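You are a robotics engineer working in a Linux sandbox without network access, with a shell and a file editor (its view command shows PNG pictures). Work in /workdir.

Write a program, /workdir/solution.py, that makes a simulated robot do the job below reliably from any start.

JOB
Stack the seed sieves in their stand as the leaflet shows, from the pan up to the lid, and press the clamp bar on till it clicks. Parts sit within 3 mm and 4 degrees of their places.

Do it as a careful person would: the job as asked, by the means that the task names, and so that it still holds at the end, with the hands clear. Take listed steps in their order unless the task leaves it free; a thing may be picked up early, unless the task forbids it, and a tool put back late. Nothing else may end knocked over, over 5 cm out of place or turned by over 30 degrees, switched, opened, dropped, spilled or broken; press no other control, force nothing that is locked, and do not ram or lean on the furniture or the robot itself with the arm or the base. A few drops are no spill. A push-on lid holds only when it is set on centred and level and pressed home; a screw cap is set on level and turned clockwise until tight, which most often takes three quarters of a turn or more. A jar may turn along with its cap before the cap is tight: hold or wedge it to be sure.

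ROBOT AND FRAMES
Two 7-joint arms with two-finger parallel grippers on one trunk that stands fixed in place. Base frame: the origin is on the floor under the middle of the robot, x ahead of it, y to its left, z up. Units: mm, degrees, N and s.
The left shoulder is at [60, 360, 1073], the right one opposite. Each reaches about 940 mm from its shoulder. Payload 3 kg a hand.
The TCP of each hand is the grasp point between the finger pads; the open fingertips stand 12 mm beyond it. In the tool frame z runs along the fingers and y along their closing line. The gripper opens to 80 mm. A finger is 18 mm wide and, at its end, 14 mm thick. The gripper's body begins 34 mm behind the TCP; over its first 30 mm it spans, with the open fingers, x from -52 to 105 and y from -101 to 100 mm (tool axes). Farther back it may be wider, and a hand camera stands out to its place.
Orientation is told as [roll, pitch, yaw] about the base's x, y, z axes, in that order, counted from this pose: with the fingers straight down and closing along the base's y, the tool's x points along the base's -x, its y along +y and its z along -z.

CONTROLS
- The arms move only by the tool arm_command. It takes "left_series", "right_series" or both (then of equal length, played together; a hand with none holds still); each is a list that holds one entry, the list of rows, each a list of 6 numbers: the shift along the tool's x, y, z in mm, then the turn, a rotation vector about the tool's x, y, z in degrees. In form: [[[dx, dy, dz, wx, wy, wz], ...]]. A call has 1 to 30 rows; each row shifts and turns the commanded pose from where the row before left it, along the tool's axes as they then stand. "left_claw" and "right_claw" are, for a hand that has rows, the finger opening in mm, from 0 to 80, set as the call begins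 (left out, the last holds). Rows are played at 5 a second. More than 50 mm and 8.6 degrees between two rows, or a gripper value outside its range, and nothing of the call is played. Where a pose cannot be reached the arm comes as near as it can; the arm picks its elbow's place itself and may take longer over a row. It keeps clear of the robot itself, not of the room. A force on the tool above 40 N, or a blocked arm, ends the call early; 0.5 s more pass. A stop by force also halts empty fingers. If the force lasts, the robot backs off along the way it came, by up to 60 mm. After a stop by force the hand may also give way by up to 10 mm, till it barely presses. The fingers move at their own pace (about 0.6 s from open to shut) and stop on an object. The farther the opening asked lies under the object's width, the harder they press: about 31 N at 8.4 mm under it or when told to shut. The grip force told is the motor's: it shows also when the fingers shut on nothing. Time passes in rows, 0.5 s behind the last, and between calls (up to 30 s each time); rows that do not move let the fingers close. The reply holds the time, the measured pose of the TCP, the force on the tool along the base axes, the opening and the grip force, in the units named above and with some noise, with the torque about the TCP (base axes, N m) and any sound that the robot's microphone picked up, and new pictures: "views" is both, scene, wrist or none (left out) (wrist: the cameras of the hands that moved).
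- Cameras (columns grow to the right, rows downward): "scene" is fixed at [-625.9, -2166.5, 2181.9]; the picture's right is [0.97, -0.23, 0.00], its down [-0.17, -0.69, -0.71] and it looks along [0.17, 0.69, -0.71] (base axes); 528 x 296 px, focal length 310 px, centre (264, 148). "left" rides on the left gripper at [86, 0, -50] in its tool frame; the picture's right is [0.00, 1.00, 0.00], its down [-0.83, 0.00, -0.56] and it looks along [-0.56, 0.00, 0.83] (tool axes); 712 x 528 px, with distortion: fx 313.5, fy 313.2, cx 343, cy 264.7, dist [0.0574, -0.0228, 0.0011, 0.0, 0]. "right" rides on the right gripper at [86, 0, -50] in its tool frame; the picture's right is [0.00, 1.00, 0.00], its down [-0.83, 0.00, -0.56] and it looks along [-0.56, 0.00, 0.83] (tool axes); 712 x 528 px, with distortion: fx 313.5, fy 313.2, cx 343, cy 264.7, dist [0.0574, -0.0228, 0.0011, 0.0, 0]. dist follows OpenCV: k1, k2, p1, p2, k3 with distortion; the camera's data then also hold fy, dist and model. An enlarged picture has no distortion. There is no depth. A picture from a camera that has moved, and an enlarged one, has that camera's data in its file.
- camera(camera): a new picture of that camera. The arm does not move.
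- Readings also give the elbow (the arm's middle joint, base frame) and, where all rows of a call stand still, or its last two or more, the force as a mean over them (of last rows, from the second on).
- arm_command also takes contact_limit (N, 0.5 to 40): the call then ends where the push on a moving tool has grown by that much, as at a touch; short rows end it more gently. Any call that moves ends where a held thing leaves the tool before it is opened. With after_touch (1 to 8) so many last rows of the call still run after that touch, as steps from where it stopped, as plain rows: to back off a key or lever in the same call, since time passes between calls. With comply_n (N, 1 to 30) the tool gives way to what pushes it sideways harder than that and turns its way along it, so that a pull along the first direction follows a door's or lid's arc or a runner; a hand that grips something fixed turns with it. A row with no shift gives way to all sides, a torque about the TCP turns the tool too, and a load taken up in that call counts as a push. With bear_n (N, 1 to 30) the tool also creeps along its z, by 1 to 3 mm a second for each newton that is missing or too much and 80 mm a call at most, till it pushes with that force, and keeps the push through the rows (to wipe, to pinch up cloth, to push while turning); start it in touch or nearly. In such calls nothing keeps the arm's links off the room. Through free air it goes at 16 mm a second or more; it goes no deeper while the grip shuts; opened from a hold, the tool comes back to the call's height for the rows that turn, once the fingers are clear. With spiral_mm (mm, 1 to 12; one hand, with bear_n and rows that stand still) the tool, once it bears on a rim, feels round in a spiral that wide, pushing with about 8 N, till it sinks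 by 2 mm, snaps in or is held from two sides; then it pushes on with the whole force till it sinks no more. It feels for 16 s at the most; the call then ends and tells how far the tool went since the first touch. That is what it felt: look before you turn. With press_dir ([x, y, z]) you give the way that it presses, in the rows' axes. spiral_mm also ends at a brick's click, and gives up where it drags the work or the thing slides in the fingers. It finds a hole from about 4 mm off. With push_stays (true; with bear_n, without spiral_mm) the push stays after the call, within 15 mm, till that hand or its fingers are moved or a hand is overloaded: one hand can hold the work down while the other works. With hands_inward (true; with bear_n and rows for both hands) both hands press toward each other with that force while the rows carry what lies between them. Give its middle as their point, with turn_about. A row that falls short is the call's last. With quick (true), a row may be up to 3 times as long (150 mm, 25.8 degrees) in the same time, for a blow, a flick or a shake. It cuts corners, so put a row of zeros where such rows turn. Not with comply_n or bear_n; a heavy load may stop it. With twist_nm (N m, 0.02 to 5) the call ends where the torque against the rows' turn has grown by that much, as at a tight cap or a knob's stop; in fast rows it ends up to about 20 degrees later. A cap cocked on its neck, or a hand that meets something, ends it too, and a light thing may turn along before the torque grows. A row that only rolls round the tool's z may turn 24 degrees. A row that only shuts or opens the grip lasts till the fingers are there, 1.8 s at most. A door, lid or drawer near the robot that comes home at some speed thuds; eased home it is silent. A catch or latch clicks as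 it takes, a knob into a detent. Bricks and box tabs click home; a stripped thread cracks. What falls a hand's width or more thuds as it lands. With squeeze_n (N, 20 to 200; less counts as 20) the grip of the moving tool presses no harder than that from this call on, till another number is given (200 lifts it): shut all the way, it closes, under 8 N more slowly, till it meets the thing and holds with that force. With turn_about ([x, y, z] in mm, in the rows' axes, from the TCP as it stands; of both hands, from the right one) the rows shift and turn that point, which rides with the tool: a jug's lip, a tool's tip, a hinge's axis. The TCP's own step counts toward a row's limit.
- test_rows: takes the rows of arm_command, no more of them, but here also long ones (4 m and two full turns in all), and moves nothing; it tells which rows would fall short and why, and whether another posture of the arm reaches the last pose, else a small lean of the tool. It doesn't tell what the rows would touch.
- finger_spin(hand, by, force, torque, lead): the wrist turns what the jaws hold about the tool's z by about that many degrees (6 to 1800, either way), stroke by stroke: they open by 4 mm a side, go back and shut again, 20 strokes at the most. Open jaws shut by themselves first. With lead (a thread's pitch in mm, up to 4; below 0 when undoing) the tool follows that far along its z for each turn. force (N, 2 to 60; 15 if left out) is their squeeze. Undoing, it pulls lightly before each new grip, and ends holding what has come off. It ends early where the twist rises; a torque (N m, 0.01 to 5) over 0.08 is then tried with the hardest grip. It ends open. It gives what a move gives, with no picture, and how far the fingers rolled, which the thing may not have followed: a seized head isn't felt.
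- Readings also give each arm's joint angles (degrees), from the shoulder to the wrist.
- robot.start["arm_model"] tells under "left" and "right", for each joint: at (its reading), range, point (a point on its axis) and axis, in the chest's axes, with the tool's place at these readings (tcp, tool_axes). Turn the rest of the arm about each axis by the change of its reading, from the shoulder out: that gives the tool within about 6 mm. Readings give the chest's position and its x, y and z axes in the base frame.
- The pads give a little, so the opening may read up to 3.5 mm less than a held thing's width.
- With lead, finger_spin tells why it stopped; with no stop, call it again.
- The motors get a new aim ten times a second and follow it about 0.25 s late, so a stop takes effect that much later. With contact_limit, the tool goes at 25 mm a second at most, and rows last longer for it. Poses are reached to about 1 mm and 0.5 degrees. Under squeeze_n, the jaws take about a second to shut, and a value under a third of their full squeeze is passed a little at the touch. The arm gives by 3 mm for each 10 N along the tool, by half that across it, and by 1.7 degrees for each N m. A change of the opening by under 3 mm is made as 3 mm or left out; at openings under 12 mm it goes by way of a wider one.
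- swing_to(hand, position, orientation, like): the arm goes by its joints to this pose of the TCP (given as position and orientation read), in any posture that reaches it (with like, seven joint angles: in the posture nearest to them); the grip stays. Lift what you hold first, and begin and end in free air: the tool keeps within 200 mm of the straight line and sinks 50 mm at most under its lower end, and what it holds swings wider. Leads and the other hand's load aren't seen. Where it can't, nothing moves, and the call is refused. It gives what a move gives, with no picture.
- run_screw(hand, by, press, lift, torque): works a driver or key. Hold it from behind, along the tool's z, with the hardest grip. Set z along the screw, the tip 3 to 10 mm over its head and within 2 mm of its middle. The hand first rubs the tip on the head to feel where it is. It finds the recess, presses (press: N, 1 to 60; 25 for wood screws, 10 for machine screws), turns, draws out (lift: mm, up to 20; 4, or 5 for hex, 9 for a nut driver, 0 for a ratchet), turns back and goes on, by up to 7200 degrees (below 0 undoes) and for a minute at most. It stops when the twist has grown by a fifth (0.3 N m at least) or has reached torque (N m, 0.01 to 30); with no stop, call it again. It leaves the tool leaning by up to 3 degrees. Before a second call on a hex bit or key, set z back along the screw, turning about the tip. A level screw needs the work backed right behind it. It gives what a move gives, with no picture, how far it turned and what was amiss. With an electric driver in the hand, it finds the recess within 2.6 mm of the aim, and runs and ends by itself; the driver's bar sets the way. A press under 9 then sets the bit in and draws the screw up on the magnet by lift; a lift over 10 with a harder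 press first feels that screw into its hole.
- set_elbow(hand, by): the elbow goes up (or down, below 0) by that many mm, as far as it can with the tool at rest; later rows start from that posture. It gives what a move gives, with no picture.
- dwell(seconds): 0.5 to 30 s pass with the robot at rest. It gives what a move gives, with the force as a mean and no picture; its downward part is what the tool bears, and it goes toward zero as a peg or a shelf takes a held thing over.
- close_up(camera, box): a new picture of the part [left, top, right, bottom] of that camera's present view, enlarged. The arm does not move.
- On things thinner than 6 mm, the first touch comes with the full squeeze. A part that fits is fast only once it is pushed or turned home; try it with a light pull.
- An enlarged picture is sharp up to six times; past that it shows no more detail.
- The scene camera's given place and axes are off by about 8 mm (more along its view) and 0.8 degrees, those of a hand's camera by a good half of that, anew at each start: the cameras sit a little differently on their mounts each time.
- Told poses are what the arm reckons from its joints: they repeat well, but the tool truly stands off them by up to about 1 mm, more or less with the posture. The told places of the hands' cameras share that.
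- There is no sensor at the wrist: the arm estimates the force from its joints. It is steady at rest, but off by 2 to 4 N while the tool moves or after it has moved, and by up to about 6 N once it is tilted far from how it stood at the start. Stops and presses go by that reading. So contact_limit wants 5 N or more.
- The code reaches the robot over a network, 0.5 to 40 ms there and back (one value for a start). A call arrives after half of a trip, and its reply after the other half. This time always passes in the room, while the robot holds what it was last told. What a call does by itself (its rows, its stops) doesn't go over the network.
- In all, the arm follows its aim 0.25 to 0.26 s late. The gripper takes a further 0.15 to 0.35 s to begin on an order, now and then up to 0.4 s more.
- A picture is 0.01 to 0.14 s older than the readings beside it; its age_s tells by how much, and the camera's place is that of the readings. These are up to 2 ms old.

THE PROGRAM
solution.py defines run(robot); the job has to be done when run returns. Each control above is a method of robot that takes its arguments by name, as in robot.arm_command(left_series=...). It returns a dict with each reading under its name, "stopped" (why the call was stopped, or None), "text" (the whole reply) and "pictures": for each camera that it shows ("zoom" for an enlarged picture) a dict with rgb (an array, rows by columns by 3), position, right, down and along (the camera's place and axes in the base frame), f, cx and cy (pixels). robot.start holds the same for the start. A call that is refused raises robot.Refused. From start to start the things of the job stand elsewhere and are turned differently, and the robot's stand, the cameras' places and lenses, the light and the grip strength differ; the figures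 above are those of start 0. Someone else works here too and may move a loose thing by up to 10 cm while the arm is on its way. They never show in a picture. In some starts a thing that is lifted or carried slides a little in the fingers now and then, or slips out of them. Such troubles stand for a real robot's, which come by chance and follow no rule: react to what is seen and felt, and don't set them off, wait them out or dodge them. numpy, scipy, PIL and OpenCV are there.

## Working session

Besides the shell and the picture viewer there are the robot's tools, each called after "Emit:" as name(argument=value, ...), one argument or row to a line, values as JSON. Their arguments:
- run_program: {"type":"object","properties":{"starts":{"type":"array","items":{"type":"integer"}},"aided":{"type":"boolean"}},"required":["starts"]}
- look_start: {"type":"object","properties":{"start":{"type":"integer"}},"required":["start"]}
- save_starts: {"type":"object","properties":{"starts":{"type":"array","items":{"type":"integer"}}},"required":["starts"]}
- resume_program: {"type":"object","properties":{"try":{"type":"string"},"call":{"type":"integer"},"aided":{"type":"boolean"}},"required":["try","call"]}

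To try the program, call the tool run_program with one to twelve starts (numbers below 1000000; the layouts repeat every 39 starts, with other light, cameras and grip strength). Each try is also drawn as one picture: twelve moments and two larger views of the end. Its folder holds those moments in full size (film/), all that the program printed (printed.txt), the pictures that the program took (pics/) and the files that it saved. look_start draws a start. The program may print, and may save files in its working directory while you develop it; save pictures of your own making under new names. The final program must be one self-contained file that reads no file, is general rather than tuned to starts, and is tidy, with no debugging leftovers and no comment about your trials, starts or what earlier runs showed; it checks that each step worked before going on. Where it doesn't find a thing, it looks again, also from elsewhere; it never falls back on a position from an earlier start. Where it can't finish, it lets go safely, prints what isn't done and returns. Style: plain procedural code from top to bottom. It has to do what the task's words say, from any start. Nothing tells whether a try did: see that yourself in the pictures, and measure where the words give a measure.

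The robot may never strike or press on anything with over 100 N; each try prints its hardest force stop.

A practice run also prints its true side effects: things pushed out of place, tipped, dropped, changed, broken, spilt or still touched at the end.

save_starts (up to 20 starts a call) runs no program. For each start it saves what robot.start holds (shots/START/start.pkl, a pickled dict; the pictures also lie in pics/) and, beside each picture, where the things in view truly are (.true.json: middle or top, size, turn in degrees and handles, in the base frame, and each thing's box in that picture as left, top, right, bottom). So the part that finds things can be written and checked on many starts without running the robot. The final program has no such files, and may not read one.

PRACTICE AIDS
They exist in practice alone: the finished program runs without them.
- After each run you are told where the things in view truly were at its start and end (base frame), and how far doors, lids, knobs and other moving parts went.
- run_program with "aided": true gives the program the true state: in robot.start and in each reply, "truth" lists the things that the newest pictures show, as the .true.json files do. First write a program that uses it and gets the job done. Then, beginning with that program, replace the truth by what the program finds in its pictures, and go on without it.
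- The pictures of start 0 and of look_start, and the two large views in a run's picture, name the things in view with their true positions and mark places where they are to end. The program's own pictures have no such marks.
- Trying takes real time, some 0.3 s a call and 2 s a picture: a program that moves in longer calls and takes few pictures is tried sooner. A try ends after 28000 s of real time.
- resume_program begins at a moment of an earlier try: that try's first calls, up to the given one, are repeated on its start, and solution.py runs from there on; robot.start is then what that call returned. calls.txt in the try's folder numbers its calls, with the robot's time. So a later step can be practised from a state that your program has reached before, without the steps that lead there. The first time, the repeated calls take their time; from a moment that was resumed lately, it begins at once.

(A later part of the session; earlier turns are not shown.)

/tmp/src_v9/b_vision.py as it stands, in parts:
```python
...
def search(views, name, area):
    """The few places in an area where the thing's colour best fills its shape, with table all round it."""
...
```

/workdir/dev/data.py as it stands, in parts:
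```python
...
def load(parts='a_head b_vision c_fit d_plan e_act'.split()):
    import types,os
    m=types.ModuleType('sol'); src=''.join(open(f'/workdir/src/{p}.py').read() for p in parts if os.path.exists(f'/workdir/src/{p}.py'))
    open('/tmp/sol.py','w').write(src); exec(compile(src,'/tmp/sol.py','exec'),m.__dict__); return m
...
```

```bash
cd /workdir; python3 - <<'E'
import glob,re
for d in sorted(glob.glob('runs/03[1-9]_*')):
    try: L=open(d+'/log.txt').read().split('\n')
    except OSError: continue
    bar=False; o=[]
    for l in L:
        if 'held {name=' in l: bar='name=bar' in l
        if bar and 'touch_down left' in l: o.append(l.split()[-1])
        if bar and 'contact_limit=32' in l: o.append('P'+re.search(r'F (\[.*?\])',l)[1]+('click' if 'snap' in l else ''))
    print(d[5:],*o)
E
```

```text
031_start273 7.41 P[-2.0 -3.9 18.1] 0.37 P[-6.2 -5.1 24.3]click
031_start274 -2.60 P[-1.6 -1.3 0.7]click
031_start275 -2.03 P[-3.8 2.3 3.3]click
031_start276 -0.32 P[-1.1 0.7 1.7]click
031_start277 -2.57 P[1.6 -0.4 0.4]click
031_start278 -2.97 P[-4.2 -0.4 0.0]click
031_start279 -2.02 P[-3.0 -1.8 0.3]click
031_start280 -2.56 P[0.0 1.3 1.2]click
031_start281 -2.35 P[0.3 -0.6 0.6]click
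031_start282 -2.25 P[-3.8 -2.7 1.3]click
031_start283 -2.53 P[0.4 0.2 1.9]click
031_start284 -2.88 P[-1.1 -1.3 1.8]click
032_start285 -2.93 P[-4.0 -1.9 0.8]click
032_start286 -2.44 P[-3.3 1.5 1.3]click
032_start287 -2.90 P[0.7 0.3 -0.6]click
032_start288 -2.50 P[0.6 1.7 1.2]click
032_start289 -2.27 P[0.5 -2.3 -0.8]click
032_start291 -1.92 P[2.2 1.5 -2.1]click
032_start292 -1.97 P[1.5 -1.1 -0.9]click
032_start293 -2.32 P[1.3 -1.4 0.1]click
032_start294 -2.37 P[0.2 0.7 3.5]click
032_start295 -2.10 P[-3.9 0.3 5.1]click
032_start296 -1.49 P[1.8 -0.9 0.5]click
033_start297 -1.34 P[-1.4 -0.3 1.9]click
033_start298 -2.72 P[2.1 0.2 -1.6]click
033_start299 -2.48 P[0.2 2.7 -1.2]click
033_start300 -2.39 P[-1.2 1.0 0.9]click
033_start301 10.82 -2.21 P[0.0 0.1 0.2]click
033_start302 -2.37 P[0.8 -0.8 0.4]click
033_start303 -2.02 P[-2.9 1.0 2.9]click
033_start304 -2.39 P[-2.7 0.2 4.2]click
033_start305 -2.41 P[0.3 1.6 0.6]click
033_start306 -2.05 P[-2.4 1.3 1.2]click
033_start307 -1.94 P[-2.1 0.0 1.2]click
033_start308 -1.94 P[-2.6 2.5 2.2]click
034_start301 12.29 10.68 -2.14 P[-3.9 -1.3 1.0]click
034_start309 -2.99 P[-2.0 -1.5 3.1]click
034_start310 11.13 5.72 P[-9.4 10.6 24.0]click
034_start311 -2.58 P[-1.0 1.2 1.8]click
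034_start329 10.88 -2.22 P[-3.2 -0.8 2.6]click
035_start301 12.30 -1.68 P[-0.7 -2.6 1.8]click
036_start301 -2.40 P[2.1 4.4 -0.4]click
036_start309 -2.16 P[-1.7 -0.6 1.4]click
037_start1000 -2.02 P[0.6 1.4 3.2]click
037_start10009 -1.91 P[1.7 -0.4 2.2]click
037_start11010
037_start12011 -2.49 P[-2.5 -3.3 4.4]click
037_start2001 -3.09 P[-3.4 0.8 4.5]click
037_start3002 -2.56 P[-0.1 -1.2 2.0]click
037_start4003 -2.32 P[-2.1 2.1 2.8]click
037_start5004 -2.35 P[-5.2 -3.3 3.5]click
037_start6005 -2.98 P[-5.3 -0.9 3.2]click
037_start7006 -2.14 P[-1.5 -1.4 3.4]click
037_start8007 -2.28 P[-0.8 -2.3 3.6]click
037_start9008 -0.57 P[-5.4 -1.0 27.7]click
038_start323 -2.52 P[-0.1 -1.2 0.2]click
038_start324 -2.58 P[1.2 2.7 -1.3]click
038_start340 -2.10 P[-1.7 -0.8 0.9]click
038_start350 -2.35 P[-2.5 -2.2 4.0]click
039_start390 -2.24 P[-9.9 -4.3 26.2]click
039_start391 -2.50 P[0.5 3.1 -0.6]click
039_start393 -2.23 P[1.1 -0.3 -0.3]click
039_start395 -2.62 P[-2.2 0.0 0.4]click
039_start396 10.99 6.82 P[-12.3 4.4 22.2] 10.74 0.10 -2.04 P[-1.4 -6.8 0.1]click
039_start400
039_start404 -2.75 P[2.6 -0.4 1.1]click
039_start410 -2.35 P[-0.6 1.1 1.4]click
039_start411 -2.61 P[-0.2 4.9 -1.4]click
039_start415 -2.20 P[-9.3 -4.3 30.9]click
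039_start421 -2.10 P[-1.5 4.1 3.5]click
039_start424 -2.35 P[1.8 1.5 -1.4]click
```

```bash
cd /workdir; python3 - <<'E'
import glob,re
rows=[]
for d in sorted(glob.glob('runs/0[23][0-9]_*')):
    try: L=open(d+'/log.txt').read().split('\n')
    except OSError: continue
    plan=None
    for i,l in enumerate(L):
        if ' PLAN ' in l: plan=l
        if 'claw=0.00' in l and plan and 'put=' in plan:
            p=float(re.search(r'pitch=([-\d.]+)',plan)[1])
            if abs(p)>=20:
                w=re.search(r' w ([\d.]+)',l)[1]
                nxt=[x for x in L[i:i+14] if '!!' in x]
                rows.append((p,d[5:],plan.split()[2],re.search(r'point=\[.*?\]',plan)[0],w,nxt[0][8:60] if nxt else ''))
for r in sorted(rows): print(*r)
E
```

```text
-30.0 034_start311 orange point=[862.2 -39.3 767.0] 56.80 
-30.0 037_start12011 orange point=[862.2 -36.9 767.0] 56.70 
-30.0 037_start3002 orange point=[862.4 -38.6 767.0] 56.60 
-30.0 038_start350 orange point=[861.7 -36.7 767.0] 56.90 
-25.0 025_start155 orange point=[862.8 -37.5 766.5] 56.70 
-25.0 037_start6005 orange point=[862.7 -36.2 766.5] 56.90 
-25.0 037_start9008 orange point=[862.2 -36.5 766.5] 56.80 
20.0 024_start96 red point=[781.5 -10.6 766.0] 57.00 
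20.0 025_start159 yellow point=[848.8 57.5 766.0] 57.20 
20.0 025_start165 bar point=[459.6 -218.3 756.0] 21.80 
20.0 029_start199 yellow point=[788.5 -37.5 766.0] 57.50 
20.0 031_start276 bar point=[479.8 -128.3 756.0] 21.80 
20.0 031_start276 yellow point=[849.6 57.4 766.0] 57.40 
20.0 031_start277 yellow point=[787.9 -37.1 766.0] 57.10 
20.0 031_start281 yellow point=[879.2 -176.1 766.0] 57.60 
20.0 031_start282 bar point=[459.4 -217.9 756.0] 21.80 
20.0 032_start289 blue point=[846.1 78.2 766.0] 57.80 
20.0 033_start303 yellow point=[844.8 36.5 766.0] 57.20 
20.0 033_start304 yellow point=[863.5 -93.1 766.0] 56.70 
20.0 039_start393 yellow point=[848.4 57.1 766.0] 57.40 
25.0 023_start109 yellow point=[862.4 -93.4 766.5] 57.30 
25.0 025_start157 yellow point=[850.2 21.6 766.5] 56.70 
25.0 025_start161 yellow point=[870.4 -92.8 766.5] 57.00 
25.0 026_start189 blue point=[854.4 60.7 766.5] 56.80 
25.0 029_start202 bar point=[561.6 -10.4 756.5] 21.30 
25.0 031_start274 yellow point=[849.6 21.6 766.5] 56.80 
25.0 031_start278 yellow point=[869.7 -93.6 766.5] 57.10 
25.0 033_start306 blue point=[853.5 59.6 766.5] 56.80 ! rise it slipped out of the fingers
25.0 034_start310 red point=[847.0 19.5 766.5] 56.60 
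25.0 034_start329 yellow point=[848.9 20.4 766.5] 57.30 
25.0 039_start391 yellow point=[849.3 22.8 766.5] 56.80 
25.0 039_start395 yellow point=[870.5 -92.5 766.5] 57.20 
25.0 039_start404 yellow point=[869.0 -87.4 766.5] 57.00 
25.0 039_start421 yellow point=[862.6 -95.8 766.5] 57.40 
30.0 025_start158 bar point=[276.8 -111.0 757.0] 21.60 
30.0 025_start166 blue point=[826.4 -36.1 767.0] 56.90 
30.0 031_start275 bar point=[277.8 -112.7 757.0] 21.80 
30.0 031_start283 blue point=[826.4 -34.8 767.0] 57.00 
30.0 031_start284 yellow point=[862.8 -48.9 767.0] 57.20 
30.0 032_start286 red point=[858.8 -31.2 767.0] 57.00 
30.0 038_start323 yellow point=[862.9 -49.6 767.0] 57.20 
30.0 039_start400 blue point=[826.5 -35.3 767.0] 56.80 
35.0 025_start155 lid point=[894.9 -234.6 768.5] 18.40 
35.0 025_start166 orange point=[871.6 82.8 767.5] 56.50 
35.0 031_start283 orange point=[871.8 83.8 767.5] 56.50 
35.0 032_start294 red point=[863.1 -47.4 767.5] 56.60 
35.0 034_start311 lid point=[896.3 -235.9 768.5] 18.40 
35.0 037_start12011 lid point=[895.6 -233.3 768.5] 18.30 ! set_down it slipped out of the fingers
35.0 037_start3002 lid point=[895.4 -234.2 768.5] 18.20 
35.0 037_start6005 lid point=[895.0 -232.7 768.5] 18.50 
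35.0 037_start9008 lid point=[894.7 -233.3 768.5] 18.50 ! set_down it slipped out of the fingers
35.0 038_start350 lid point=[895.0 -233.9 768.5] 18.40 
35.0 039_start411 red point=[863.6 -48.3 767.5] 56.60 ! set_down something is in the arm's way
35.0 039_start411 red point=[864.4 -47.5 767.5] 56.60 
50.0 025_start190 yellow point=[888.7 -73.7 767.5] 56.70 
50.0 033_start307 yellow point=[888.9 -74.6 767.5] 56.20 
50.0 039_start400 orange point=[874.8 91.6 767.5] 0.00 ! next_move the fingers did not close on it
50.0 039_start411 red point=[870.4 -51.7 767.5] 56.60 
50.0 039_start424 yellow point=[888.0 -75.5 767.5] 56.50 
```

```bash
cd /workdir; for s in 12011 9008; do grep -n "set_down it slipped" -B12 runs/037_start$s/log.txt | cut -c1-220 | grep -v "fit "; echo; done; grep -n "PLAN yellow" -A16 runs/039_start424/log.txt | cut -c1-220 | grep -v "fit \|label" | head -70
```

```text
448- 469.7 refine lid {centre=[895.6 -233.3 740.0] yaw=None} [1.9 -0.8 -6.3 -0.3 -0.1 0.5]
449- 469.7 PLAN lid {merit=14.67 hand=right yaw=180.00 pitch=35.00 point=[895.6 -233.3 768.5] put=180.00 spot=[630.0 180.0 740.0] opening=45.00} 4.84
450- 469.7       #187 r 1 {contact_limit=9.00} -> [895.5 -233.2 792.7] [0.0 35.0 179.9] F [-1.5 0.3 0.6] w 45.00   elbow (379 -308 1122)
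451- 477.1       #188 r 1 {contact_limit=9.00} -> [895.0 -233.1 768.8] [0.1 35.0 180.0] F [-0.5 1.2 1.7] w 45.00   elbow (381 -308 1102)
452- 478.6       #189 picture right
455- 478.6 refine lid {centre=[895.0 -233.3 740.0] yaw=None} [1.9 -0.7 -6.3 -0.3 -0.1 0.5]
456- 478.6       #190 r 1 {right_claw=0.00} -> [895.0 -233.0 769.0] [0.1 35.0 -179.6] F [-0.5 1.0 1.0] w 18.30   elbow (381 -309 1103)
457- 480.4       #191 r 11  -> [895.5 -234.7 1039.8] [-0.1 34.8 -179.7] F [0.5 0.5 -0.7] w 18.30   elbow (331 -325 1252)
458- 483.1       #192 swing r -> [726.4 89.1 1037.8] [-0.1 35.2 -179.2] J (36 36 -1 82 -32 37 -123) w 0.00 stopped (right hand): the held thing left the tool; the commanded pose is now the measured thud elbow (263 -211 1
459: 484.9 !! set_down it slipped out of the fingers

557- 620.4       #247 r 1 {contact_limit=9.00} -> [894.0 -234.2 792.8] [-0.2 35.0 179.9] F [1.8 -0.8 1.2] w 44.50   elbow (378 -309 1124)
558- 628.8       #248 r 1  -> [895.4 -232.8 794.0] [0.4 34.9 -179.8] F [2.4 1.5 0.8] w 44.50   elbow (378 -307 1124)
559- 629.5       #249 r 1 {contact_limit=9.00} -> [894.7 -233.4 768.7] [-0.2 35.0 179.9] F [-0.8 1.9 1.5] w 44.50   elbow (381 -308 1103)
560- 631.0       #250 picture right
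563- 631.0 refine lid {centre=[894.0 -233.2 740.0] yaw=None} [4.4 -1.0 5.7 -0.2 0.5 -0.3]
564- 631.0       #251 r 1 {right_claw=0.00} -> [894.5 -233.3 768.0] [-0.2 35.0 179.9] F [-1.2 2.4 0.5] w 18.50   elbow (381 -309 1103)
565- 632.3       #252 r 11  -> [894.0 -234.1 1039.9] [-0.2 34.9 179.9] F [2.2 1.4 0.0] w 18.00   elbow (330 -323 1253)
566- 635.0       #253 swing r -> [630.4 180.0 1040.3] [0.2 35.1 -179.7] J (47 34 0 82 -37 44 -110) w 18.00   elbow (227 -181 1289)
567- 637.0       #254 r 4  -> [629.9 180.5 984.4] [-0.3 35.1 179.7] F [-0.5 1.1 1.1] w 18.00   elbow (236 -172 1273)
568- 638.2       #255 r 5 {contact_limit=9.00} -> [629.9 179.5 815.0] [0.2 34.7 180.0] F [0.8 1.3 2.0] w 0.00 stopped in row 5 (right hand): the held thing left the tool; the commanded pose is now the  elbow (265 -135 11
569: 645.6 !! set_down it slipped out of the fingers

191: 201.0 PLAN yellow {merit=17.03 hand=right yaw=232.00 pitch=50.00 point=[888.9 -73.6 767.5] put=192.00 spot=[420.0 60.0 740.0] opening=72.00} 11.29
192- 201.0       #77 r 7  -> [572.5 -69.2 1040.0] [0.0 0.4 46.0] F [0.4 0.0 -0.3] w 71.90   elbow (174 -297 1373)
193- 227.1       #78 swing r -> [880.7 -75.9 1039.7] [-0.1 50.1 -128.0] J (39 54 -40 63 84 49 103) w 71.90   elbow (322 -217 1205)
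194- 230.7       #79 r 4  -> [888.4 -73.4 985.3] [0.0 50.1 -127.9] F [-1.4 -1.1 -0.9] w 71.90   elbow (336 -219 1176)
195- 232.0       #80 r 4 {contact_limit=9.00} -> [888.2 -74.5 833.1] [0.0 50.1 -127.9] F [-0.4 -0.7 1.4] w 71.90   elbow (357 -225 1090)
196- 238.6       #81 picture right
197- 238.6 ANY yellow [896.8 -64.7 737.4] up [-0.0 0.0 10.0] merit 1.09 raised 0.00 1 
202: 238.6 PLAN yellow {merit=17.03 hand=right yaw=232.00 pitch=50.00 point=[888.0 -75.5 767.5] put=192.00 spot=[420.0 60.0 740.0] opening=72.00} 6.59
203- 238.6       #82 r 1 {contact_limit=9.00} -> [888.2 -75.3 792.9] [-0.1 49.6 -128.5] F [-0.4 -1.3 0.0] w 71.90   elbow (360 -233 1056)
204- 247.6       #83 r 1 {contact_limit=9.00} -> [888.1 -75.0 767.8] [0.0 50.0 -127.9] F [-0.2 -1.3 0.6] w 71.90   elbow (362 -243 1028)
205- 249.2       #84 picture right
210- 249.2       #85 r 1 {right_claw=0.00} -> [888.1 -75.0 767.7] [0.0 50.0 -127.9] F [-0.2 -1.0 0.4] w 56.50   elbow (362 -243 1028)
212- 251.0       #86 r 11  -> [887.4 -75.4 1040.2] [0.0 49.9 -127.9] F [-0.1 -0.1 -0.1] w 56.50   elbow (329 -222 1198)
213- 253.7 REFUSED swing_to it found no way there; nothing moved
214- 253.7       #88 r 25  -> [310.1 140.8 1038.3] [0.5 50.0 -127.5] F [1.4 -2.3 0.4] w 56.50   elbow (12 -234 1371)
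215- 259.3       #89 r 8  -> [309.6 139.9 1037.9] [-0.3 34.0 -141.1] F [-0.7 0.9 -2.1] w 56.50   elbow (73 -199 1357)
216- 260.5 REFUSED swing_to it found no way there; nothing moved
217- 260.5       #91 r 6  -> [406.6 57.1 1039.0] [-0.5 49.8 -168.3] F [-1.2 0.1 -0.1] w 56.50   elbow (19 -175 1339)
218- 262.3 REFUSED swing_to it found no way there; nothing moved
--
226: 278.1 PLAN yellow {merit=12.76 hand=right yaw=394.00 pitch=0.00 point=[420.0 60.0 764.0] put=405.81 opening=72.00} 0.12
227- 278.1       #98 r 9  -> [407.3 58.1 1040.4] [0.3 49.7 -167.7] F [0.2 -0.5 -1.2] w 72.50   elbow (25 -177 1342)
228- 280.7       #99 swing r -> [419.7 59.8 1040.4] [0.2 -0.2 34.0] J (55 2 -6 120 0 57 15) w 72.50   elbow (122 -286 1385)
229- 284.6       #100 r 4  -> [420.1 60.1 985.0] [-0.3 0.4 34.0] F [0.9 0.3 2.2] w 72.50   elbow (136 -267 1377)
230- 286.0       #101 r 4 {contact_limit=9.00} -> [420.3 60.5 829.3] [0.1 -0.3 34.1] F [0.3 0.0 2.6] w 72.50   elbow (194 -207 1329)
231- 292.7       #102 picture right
232- 292.7 ANY yellow [423.3 63.4 739.1] up [0.0 0.0 10.0] merit 1.10 raised 0.00 1 
237: 292.7 PLAN yellow {merit=12.75 hand=right yaw=388.00 pitch=0.00 point=[423.3 63.4 764.0] put=405.81 opening=72.00} 0.12
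238- 292.7       #103 r 9  -> [420.5 60.1 1040.8] [0.1 -0.4 34.0] F [1.4 -0.1 -1.8] w 72.50   elbow (123 -287 1385)
239- 295.4       #104 swing r -> [423.9 63.4 1040.0] [0.0 0.0 28.0] J (47 4 2 119 0 58 21) w 72.50   elbow (127 -283 1383)
240- 296.3       #105 r 4  -> [423.0 63.8 985.1] [0.1 -0.1 28.1] F [-0.9 0.5 2.1] w 72.50   elbow (141 -268 1376)
241- 297.6       #106 r 5 {contact_limit=9.00} -> [423.1 62.9 789.2] [0.1 0.0 28.2] F [0.2 -0.5 1.1] w 72.50   elbow (210 -188 1306)
242- 306.0       #107 r 1 {contact_limit=9.00} -> [423.0 62.9 764.2] [0.1 0.0 27.7] F [-0.1 1.8 1.1] w 72.50   elbow (220 -177 1292)
243- 307.6       #108 picture right
248- 307.6       #109 r 1 {right_claw=0.00} -> [423.1 62.6 763.9] [-0.1 0.0 27.7] F [1.3 2.1 0.1] w 57.80   elbow (219 -177 1292)
250- 309.5       #110 r 12  -> [422.8 63.8 1040.1] [-0.2 0.0 27.6] F [0.9 0.2 -1.5] w 57.80   elbow (126 -283 1383)
251- 312.4       #111 swing r -> [572.3 -69.2 1040.1] [-0.2 0.1 45.4] J (34 9 -5 112 1 59 -16) w 57.80   elbow (170 -293 1373)
252- 314.0       #112 r 4  -> [572.5 -68.4 984.8] [0.3 -0.3 46.3] F [-0.9 1.4 0.4] w 57.80   elbow (189 -287 1364)
253- 315.4       #113 picture right
```

```bash
cd /workdir; grep -n "PLAN red" -A400 runs/039_start411/log.txt | cut -c1-260 | grep -v "fit \|label" | head -120
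```

```text
450: 502.6 PLAN red {merit=17.11 hand=right yaw=204.00 pitch=35.00 point=[864.1 -48.6 767.5] put=224.00 spot=[660.0 -150.0 740.0] opening=72.00} 4.57
451- 502.6       #194 l 5  -> [574.3 -18.5 1039.8] [0.0 0.2 7.2] F [-0.1 -0.7 -0.2] w 71.40   elbow (200 260 1350)
452- 516.4       #195 swing l -> [539.6 349.7 1300.3] [0.2 -0.2 -90.0] J (2 -12 0 99 0 94 -89) w 71.40   elbow (73 360 1399)
453- 520.2       #196 swing r -> [860.4 -49.3 1039.9] [-0.1 34.8 -156.0] J (18 46 4 68 -1 32 -183) w 72.60   elbow (327 -265 1236)
454- 523.2       #197 r 4  -> [865.4 -49.7 985.2] [0.0 35.2 -156.0] F [-0.5 1.0 0.5] w 72.60   elbow (337 -259 1214)
455- 524.5       #198 r 4 {contact_limit=9.00} -> [863.0 -48.4 833.4] [0.1 35.2 -156.0] F [-0.2 0.6 0.5] w 72.60   elbow (363 -252 1132)
456- 531.1       #199 picture right
457- 531.1 ANY red [876.3 -42.6 739.6] up [-0.0 0.0 10.0] merit 1.13 raised 0.00 1 
462: 531.1 PLAN red {merit=17.09 hand=right yaw=204.00 pitch=35.00 point=[863.6 -48.3 767.5] put=224.00 spot=[690.0 -150.0 740.0] opening=72.00} 4.24
463- 531.1       #200 r 1 {contact_limit=9.00} -> [863.8 -48.9 792.5] [-0.2 34.8 -156.2] F [-0.7 0.6 1.0] w 72.60   elbow (366 -248 1098)
464- 537.8       #201 r 1 {contact_limit=9.00} -> [863.7 -47.4 767.6] [0.1 35.1 -156.0] F [-0.4 0.1 0.1] w 72.60   elbow (366 -246 1074)
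465- 539.3       #202 picture right
470- 539.3       #203 r 1 {right_claw=0.00} -> [863.5 -47.2 767.3] [0.1 35.1 -155.9] F [-0.3 -0.5 -0.1] w 56.60   elbow (366 -246 1074)
472- 541.3       #204 r 11  -> [864.0 -47.1 1040.7] [0.2 35.0 -155.9] F [-0.4 0.2 -1.8] w 56.60   elbow (329 -264 1231)
473- 544.0 REFUSED swing_to it found no way there; nothing moved
474- 544.0       #206 r 13  -> [607.6 -239.4 1039.7] [0.1 34.9 -155.7] F [-1.8 0.6 -1.5] w 56.60   elbow (137 -453 1376)
475- 548.2       #207 r 5  -> [608.6 -240.8 1038.7] [0.6 27.1 -151.4] F [-0.5 -0.4 -0.5] w 56.60 stopped in row 3 (right hand): the arm was blocked (forearm on something outside); the com  elbow (145 -472 1368)
476- 549.2 !! set_down something is in the arm's way
477- 549.2 !! next_move something is in the arm's way
478- 549.2       #208 swing r -> [860.9 -48.3 1040.3] [-0.1 35.4 -156.1] J (19 45 2 68 0 31 -184) w 56.60   elbow (326 -263 1236)
479- 553.0       #209 r 4  -> [862.5 -47.3 985.6] [0.2 34.7 -155.9] F [-1.7 -0.7 -0.7] w 56.60   elbow (336 -259 1215)
480- 554.4       #210 r 5 {contact_limit=9.00} -> [863.4 -47.1 784.5] [0.0 35.2 -156.0] F [-0.8 1.5 -2.9] w 56.60   elbow (366 -248 1090)
481- 562.9       #211 r 15 {contact_limit=6.00} -> [864.5 -46.7 767.6] [0.0 35.6 -156.0] F [-1.0 0.7 -0.8] w 56.60 stopped in row 15 (right hand): the force on the tool changed by as much as was asked; the  elbow (367 -248 1073)
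482- 566.5 touch_down left 0.30
483- 566.5       #212 r 1 {right_claw=72.00} -> [864.5 -46.8 767.5] [-0.3 35.1 -156.2] F [-1.3 0.7 -1.1] w 71.80   elbow (367 -249 1072)
484- 567.8       #213 r 3  -> [863.7 -46.6 833.1] [0.3 35.1 -155.4] F [-0.1 -0.4 -1.5] w 71.80   elbow (363 -253 1130)
485- 568.9       #214 r 9  -> [864.6 -47.4 1040.2] [0.0 34.7 -155.6] F [-0.3 -0.3 -0.8] w 71.80   elbow (331 -267 1230)
486- 571.2       #215 swing r -> [419.4 -99.6 1129.9] [-0.2 22.0 10.0] J (30 -7 2 116 8 92 21) w 71.80   elbow (95 -337 1397)
487- 576.7       #216 r 1 {right_claw=80.00} -> [419.6 -99.3 1129.9] [-0.2 22.0 10.0] F [0.6 1.2 -1.2] w 79.80   elbow (95 -336 1397)
488- 577.6       #217 picture right
489- 577.6       #218 swing r -> [600.2 -169.9 1099.9] [-0.1 12.2 100.2] J (25 5 -2 108 -12 70 -73) w 79.80   elbow (159 -317 1381)
490- 580.7       #219 picture right
491- 580.7       #220 swing r -> [739.8 -80.1 1090.2] [-0.1 21.9 -170.1] J (21 22 2 93 -8 44 -162) w 79.80   elbow (240 -286 1335)
492- 583.6       #221 picture right
493- 583.6       #222 swing r -> [539.5 -350.6 1299.6] [0.0 -0.1 90.0] J (3 -12 -2 98 0 94 -89) w 79.80   elbow (74 -362 1399)
494- 586.2       #223 swing l -> [419.4 99.9 1130.4] [0.3 21.8 -9.8] J (29 -7 3 116 8 92 21) w 71.40   elbow (94 336 1397)
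495- 589.5       #224 l 1 {left_claw=80.00} -> [419.5 99.9 1130.3] [0.3 21.8 -9.8] F [-0.5 -0.7 -1.3] w 79.40   elbow (94 336 1397)
496- 590.6       #225 picture left
497- 590.6       #226 swing l -> [599.9 170.3 1100.1] [0.2 12.0 -100.0] J (24 4 -1 108 -12 70 -73) w 79.40   elbow (158 318 1382)
498- 593.6       #227 picture left
499- 593.6       #228 swing l -> [739.6 80.1 1090.4] [-0.2 22.1 169.9] J (23 22 0 93 -7 44 -162) w 79.40   elbow (238 283 1336)
500- 596.5       #229 picture left
502- 596.5 survey 14.51 {left=[-1.0 -0.9 2.0 0.1 -0.0 -0.4] right=[5.5 -1.4 3.2 -0.5 -0.2 -0.0]}
503- 596.5     leaflet {centre=[537.0 -339.0 740.0] yaw=169.50} 
505- 596.5     lid {centre=[495.4 151.5 740.0] yaw=None} 
506- 596.5     bar {centre=[454.7 -4.5 740.0] yaw=93.02} 
507- 596.5     stand {centre=[576.1 -20.2 740.0] yaw=47.27} 
508: 596.5 PLAN red {merit=15.94 hand=right yaw=204.00 pitch=35.00 point=[865.5 -47.1 767.5] put=244.00 spot=[720.0 -120.0 740.0] opening=72.00} 3.83
509- 596.5       #230 swing l -> [539.6 350.4 1299.8] [0.0 -0.1 -90.1] J (2 -12 -1 98 0 94 -89) w 79.40   elbow (74 361 1399)
510- 620.9       #231 swing r -> [860.8 -49.1 1040.0] [0.1 35.1 -155.8] J (19 45 3 68 0 31 -184) w 79.80   elbow (326 -264 1236)
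511- 623.9       #232 r 4  -> [864.5 -47.2 985.5] [0.0 35.2 -155.9] F [-1.5 0.6 0.7] w 79.80   elbow (338 -260 1213)
512- 625.2       #233 r 1 {right_claw=72.00} -> [864.4 -47.1 984.8] [-0.3 34.8 -156.1] F [-0.9 -0.2 -0.2] w 71.80   elbow (338 -261 1212)
513- 626.1       #234 r 4 {contact_limit=9.00} -> [866.0 -47.4 833.8] [0.3 34.9 -156.1] F [-1.1 0.1 0.9] w 71.80   elbow (363 -250 1127)
514- 632.7       #235 picture right
515- 632.7 ANY red [877.2 -41.8 739.3] up [-0.0 0.0 10.0] merit 1.12 raised 0.00 1 
520: 632.7 PLAN red {merit=16.94 hand=right yaw=204.00 pitch=35.00 point=[864.4 -47.5 767.5] put=244.00 spot=[720.0 -120.0 740.0] opening=72.00} 3.68
521- 632.7       #236 r 1 {contact_limit=9.00} -> [864.8 -47.6 791.5] [-0.3 35.1 -155.9] F [-0.4 0.5 -0.3] w 71.80   elbow (367 -251 1095)
522- 638.9       #237 r 1 {contact_limit=9.00} -> [864.3 -47.8 768.2] [0.3 34.9 -156.1] F [-0.7 0.9 -0.7] w 71.80   elbow (367 -248 1074)
523- 640.3       #238 picture right
528- 640.3       #239 r 1 {right_claw=0.00} -> [864.4 -47.8 768.4] [0.2 34.9 -156.1] F [-0.7 1.0 -0.6] w 56.60   elbow (367 -248 1074)
530- 642.3       #240 r 11  -> [863.1 -47.6 1039.7] [0.1 34.9 -156.1] F [0.4 1.7 -0.4] w 56.60   elbow (328 -262 1232)
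531- 645.0 REFUSED swing_to it found no way there; nothing moved
532- 645.0       #242 r 13  -> [608.4 -249.7 1039.8] [-0.3 35.1 -156.5] F [-1.9 0.3 -1.3] w 56.60   elbow (123 -400 1391)
533- 649.1       #243 r 30  -> [609.0 -249.9 1039.6] [-0.3 7.9 -41.8] F [-1.0 2.2 0.1] w 56.60   elbow (170 -290 1373)
534- 655.7       #244 r 9  -> [609.2 -250.0 1039.8] [0.1 -0.2 -115.7] F [-0.2 1.6 -0.3] w 56.60   elbow (152 -281 1376)
535- 658.2 REFUSED swing_to it found no way there; nothing moved
536- 658.2       #246 r 30  -> [680.6 -171.0 1039.8] [0.1 23.7 129.4] F [-1.7 0.5 -0.1] w 56.60   elbow (191 -244 1348)
537- 664.8       #247 r 14  -> [702.7 -142.6 1040.9] [0.6 31.1 -150.8] F [0.2 0.5 -0.7] w 56.60   elbow (198 -291 1361)
538- 667.6 REFUSED swing_to it found no way there; nothing moved
539- 667.6       #249 r 5  -> [703.3 -141.5 1041.1] [1.1 30.8 -149.7] F [-0.4 0.5 0.9] w 56.60   elbow (199 -290 1360)
540- 668.3       #250 r 5  -> [703.2 -140.2 1039.9] [1.2 30.8 -149.6] F [-0.3 -0.1 0.3] w 56.60   elbow (199 -290 1360)
541- 669.0       #251 r 5  -> [702.2 -139.4 1039.9] [1.6 30.5 -148.9] F [-0.1 -0.3 0.4] w 56.60   elbow (199 -290 1360)
542- 669.7       #252 r 5  -> [702.3 -138.5 1039.8] [1.6 30.5 -148.9] F [0.0 -0.1 0.0] w 56.60   elbow (199 -289 1360)
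543- 670.5 !! set_down the hand did not get there
544- 670.5 !! next_move the hand did not get there
545- 670.5 REFUSED swing_to it found no way there; nothing moved
546- 670.5       #254 r 5  -> [584.0 -161.1 1039.4] [0.0 30.2 -149.4] F [0.2 1.9 -1.7] w 56.60   elbow (117 -356 1395)
547- 672.0       #255 r 4  -> [583.1 -161.3 1041.1] [0.2 -0.1 -156.2] F [-0.9 2.5 -0.5] w 56.60   elbow (151 -309 1382)
548- 673.3 REFUSED swing_to it found no way there; nothing moved
549- 673.3       #257 r 12  -> [860.9 -49.7 1040.6] [-0.1 35.1 -156.4] F [-1.2 1.3 -1.2] w 56.60   elbow (304 -202 1221)
550- 676.3 REFUSED swing_to it found no way there; nothing moved
551- 676.3       #259 r 4  -> [863.9 -47.9 984.8] [-0.1 35.1 -156.5] F [-2.3 -0.4 0.3] w 56.60   elbow (313 -196 1198)
552- 677.6       #260 r 5 {contact_limit=9.00} -> [863.6 -47.9 785.7] [-0.1 35.0 -155.9] F [-0.9 1.2 -0.8] w 56.60   elbow (343 -198 1078)
553- 686.1       #261 r 15 {contact_limit=6.00} -> [864.3 -47.5 768.3] [0.0 34.9 -156.0] F [-0.7 0.2 2.9] w 56.60   elbow (343 -198 1058)
554- 689.6 touch_down left -0.10
555- 689.6       #262 r 1 {right_claw=72.00} -> [864.1 -47.9 764.5] [-0.2 34.4 -156.1] F [-0.3 0.5 -0.5] w 72.60   elbow (344 -199 1055)
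556- 690.7       #263 r 3  -> [863.0 -48.0 830.3] [0.2 34.6 -156.3] F [0.1 1.3 -0.4] w 72.60   elbow (334 -187 1111)
557- 691.8       #264 r 9  -> [863.1 -47.8 1040.1] [0.0 34.3 -156.4] F [-0.8 2.1 -0.5] w 72.60   elbow (305 -193 1210)
558- 694.2       #265 swing r -> [419.8 -99.9 1130.5] [-0.1 22.1 9.8] J (31 -7 1 116 8 92 21) w 72.60   elbow (96 -337 1397)
559- 700.1       #266 r 1 {right_claw=80.00} -> [419.9 -99.8 1130.3] [-0.1 22.1 9.8] F [-0.4 -0.5 0.0] w 80.20   elbow (96 -337 1397)
560- 701.2       #267 picture right
561- 701.2       #268 swing r -> [600.1 -170.4 1100.2] [-0.1 12.1 99.9] J (26 5 -3 108 -12 70 -72) w 80.20   elbow (158 -317 1381)
562- 704.2       #269 picture right
563- 704.2       #270 swing r -> [740.2 -79.5 1089.7] [-0.1 22.1 -169.8] J (23 22 0 93 -7 44 -163) w 80.20   elbow (239 -284 1335)
564- 707.2       #271 picture right
565- 707.2       #272 swing r -> [540.0 -350.3 1299.4] [0.0 -0.2 89.9] J (3 -12 -2 98 0 94 -88) w 80.20   elbow (74 -362 1399)
566- 709.7       #273 swing l -> [420.0 99.6 1129.9] [0.0 21.9 -10.1] J (26 -7 6 116 9 92 20) w 79.40   elbow (94 334 1397)
567- 713.0       #274 picture left
568- 713.0       #275 swing l -> [600.1 170.3 1099.8] [0.2 12.0 -100.2] J (21 4 2 108 -13 70 -73) w 79.40   elbow (159 319 1382)
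569- 716.0       #276 picture left
570- 716.0       #277 swing l -> [740.2 80.0 1089.5] [-0.2 22.1 170.0] J (22 22 1 93 -8 44 -162) w 79.40   elbow (240 284 1335)
571- 719.0       #278 picture left
573- 719.0 survey 13.97 {left=[-1.0 -1.0 1.9 0.1 -0.0 -0.4] right=[5.5 -1.4 3.2 -0.5 -0.2 -0.0]}
574- 719.0     leaflet {centre=[537.0 -339.0 740.0] yaw=169.50} 
576- 719.0     lid {centre=[495.4 151.7 740.0] yaw=None} 
577- 719.0     bar {centre=[454.6 -4.2 740.0] yaw=92.94} 
578- 719.0     stand {centre=[575.6 -19.8 740.0] yaw=47.21} 
579: 719.0 PLAN red {merit=16.28 hand=right yaw=228.00 pitch=50.00 point=[870.6 -51.7 767.5] put=228.00 spot=[750.0 -90.0 740.0] opening=72.00} 3.58
580- 719.0       #279 swing l -> [540.3 350.4 1300.5] [0.0 -0.2 -90.1] J (2 -12 -1 98 0 94 -89) w 79.40   elbow (75 361 1399)
581- 742.3       #280 swing r -> [870.6 -51.3 1039.8] [0.4 49.9 -131.8] J (41 52 -37 66 81 41 107) w 80.20   elbow (311 -205 1213)
582- 747.6       #281 r 4  -> [870.1 -51.5 984.6] [-0.7 50.0 -132.6] F [0.0 0.0 -1.6] w 80.20   elbow (320 -204 1195)
583- 748.9       #282 r 1 {right_claw=72.00} -> [870.3 -51.5 984.8] [-0.7 50.0 -132.7] F [-0.2 0.3 -1.8] w 71.80   elbow (320 -204 1195)
584- 749.8       #283 r 4 {contact_limit=9.00} -> [871.7 -52.7 834.7] [0.4 49.9 -131.3] F [-1.1 0.8 -0.8] w 71.80   elbow (345 -204 1108)
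585- 756.4       #284 picture right
586- 756.4 ANY red [879.7 -41.3 738.9] up [-0.0 0.0 10.0] merit 1.14 raised 0.00 1 
591: 756.4 PLAN red {merit=17.28 hand=right yaw=228.00 pitch=50.00 point=[870.4 -51.7 767.5] put=228.00 spot=[750.0 -90.0 740.0] opening=72.00} 3.28
592- 756.4       #285 r 1 {contact_limit=9.00} -> [870.4 -51.5 791.5] [-0.2 50.2 -132.2] F [-1.0 1.0 -0.5] w 71.80   elbow (350 -210 1075)
593- 762.2       #286 r 1 {contact_limit=9.00} -> [870.3 -51.3 767.8] [-0.1 50.2 -132.2] F [-0.1 1.1 -0.1] w 71.80   elbow (352 -215 1053)
594- 763.6       #287 picture right
599- 763.6       #288 r 1 {right_claw=0.00} -> [870.2 -51.3 767.4] [0.2 50.0 -132.0] F [0.1 0.9 -0.4] w 56.60   elbow (352 -215 1053)
```

```bash
cd /workdir; python3 - <<'E'
import glob,re,pickle,sys
sys.path.insert(0,'dev')
from data import *
S=load()
f=sorted(glob.glob('shots/*/start.pkl'))[0]
st=pickle.load(open(f,'rb'))
for j in st['arm_model']['right']['joints'] if 'joints' in st['arm_model']['right'] else st['arm_model']['right'].items(): print(j)
for d in sorted(glob.glob('runs/03[1-9]_*')):
    try: L=open(d+'/log.txt').read().split('\n')
    except OSError: continue
    plan=None; seen=set()
    for i,l in enumerate(L):
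        if ' PLAN ' in l: plan=l
        if 'REFUSED' in l and plan not in seen:
            seen.add(plan); print(d[5:], int(d.split('start')[1])%39, (plan or '')[12:150], '|', re.sub('F .*|elbow.*','',L[i-1])[12:80])
E
```

```text
('at', [5.51, -14.43, 5.56, 130.52, 1.55, 63.88, 10.29])
('range', [[-164.0, 164.0], [-99.0, 99.0], [-164.0, 164.0], [6.0, 174.0], [-164.0, 164.0], [-33.0, 179.0], [-209.0, 119.0]])
('point', [[60.0, -360.0, 0.0], [60.0, -360.0, 0.0], [-18.4, -367.6, 306.0], [60.0, -352.0, 326.5], [434.6, -282.2, 231.3], [434.6, -282.2, 231.3], [521.2, -266.6, 124.3]])
('axis', [[0.0, 0.0, 1.0], [-0.096, 0.9954, 0.0], [-0.2481, -0.0239, 0.9684], [-0.189, 0.9817, -0.0242], [0.8834, 0.1593, -0.4407], [-0.1774, 0.9841, 0.0001], [-0.0005, 0.0, -1.0]])
('slides', [False, False, False, False, False, False, False])
('tcp', [521.1, -266.6, 24.3])
('tool_axes', [[-1.0, 0.0013, 0.0005], [0.0013, 1.0, 0.0], [-0.0005, 0.0, -1.0]])
033_start307 34 yellow {merit=17.05 hand=right yaw=232.00 pitch=50.00 point=[888.9 -74.6 767.5] put=192.00 spot=[390.0 0.0 740.0] opening=72.00} 10.04 |  #117 r 11  -> [889.3 -74.4 1039.7] [-0.2 50.1 -128.3] 
039_start411 21 red {merit=17.09 hand=right yaw=204.00 pitch=35.00 point=[863.6 -48.3 767.5] put=224.00 spot=[690.0 -150.0 740.0] opening=72.00} 4.24 |  #204 r 11  -> [864.0 -47.1 1040.7] [0.2 35.0 -155.9] 
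039_start411 21 red {merit=16.94 hand=right yaw=204.00 pitch=35.00 point=[864.4 -47.5 767.5] put=244.00 spot=[720.0 -120.0 740.0] opening=72.00} 3.68 |  #240 r 11  -> [863.1 -47.6 1039.7] [0.1 34.9 -156.1] 
039_start424 34 yellow {merit=17.03 hand=right yaw=232.00 pitch=50.00 point=[888.0 -75.5 767.5] put=192.00 spot=[420.0 60.0 740.0] opening=72.00} 6.59 |  #86 r 11  -> [887.4 -75.4 1040.2] [0.0 49.9 -127.9] 
```

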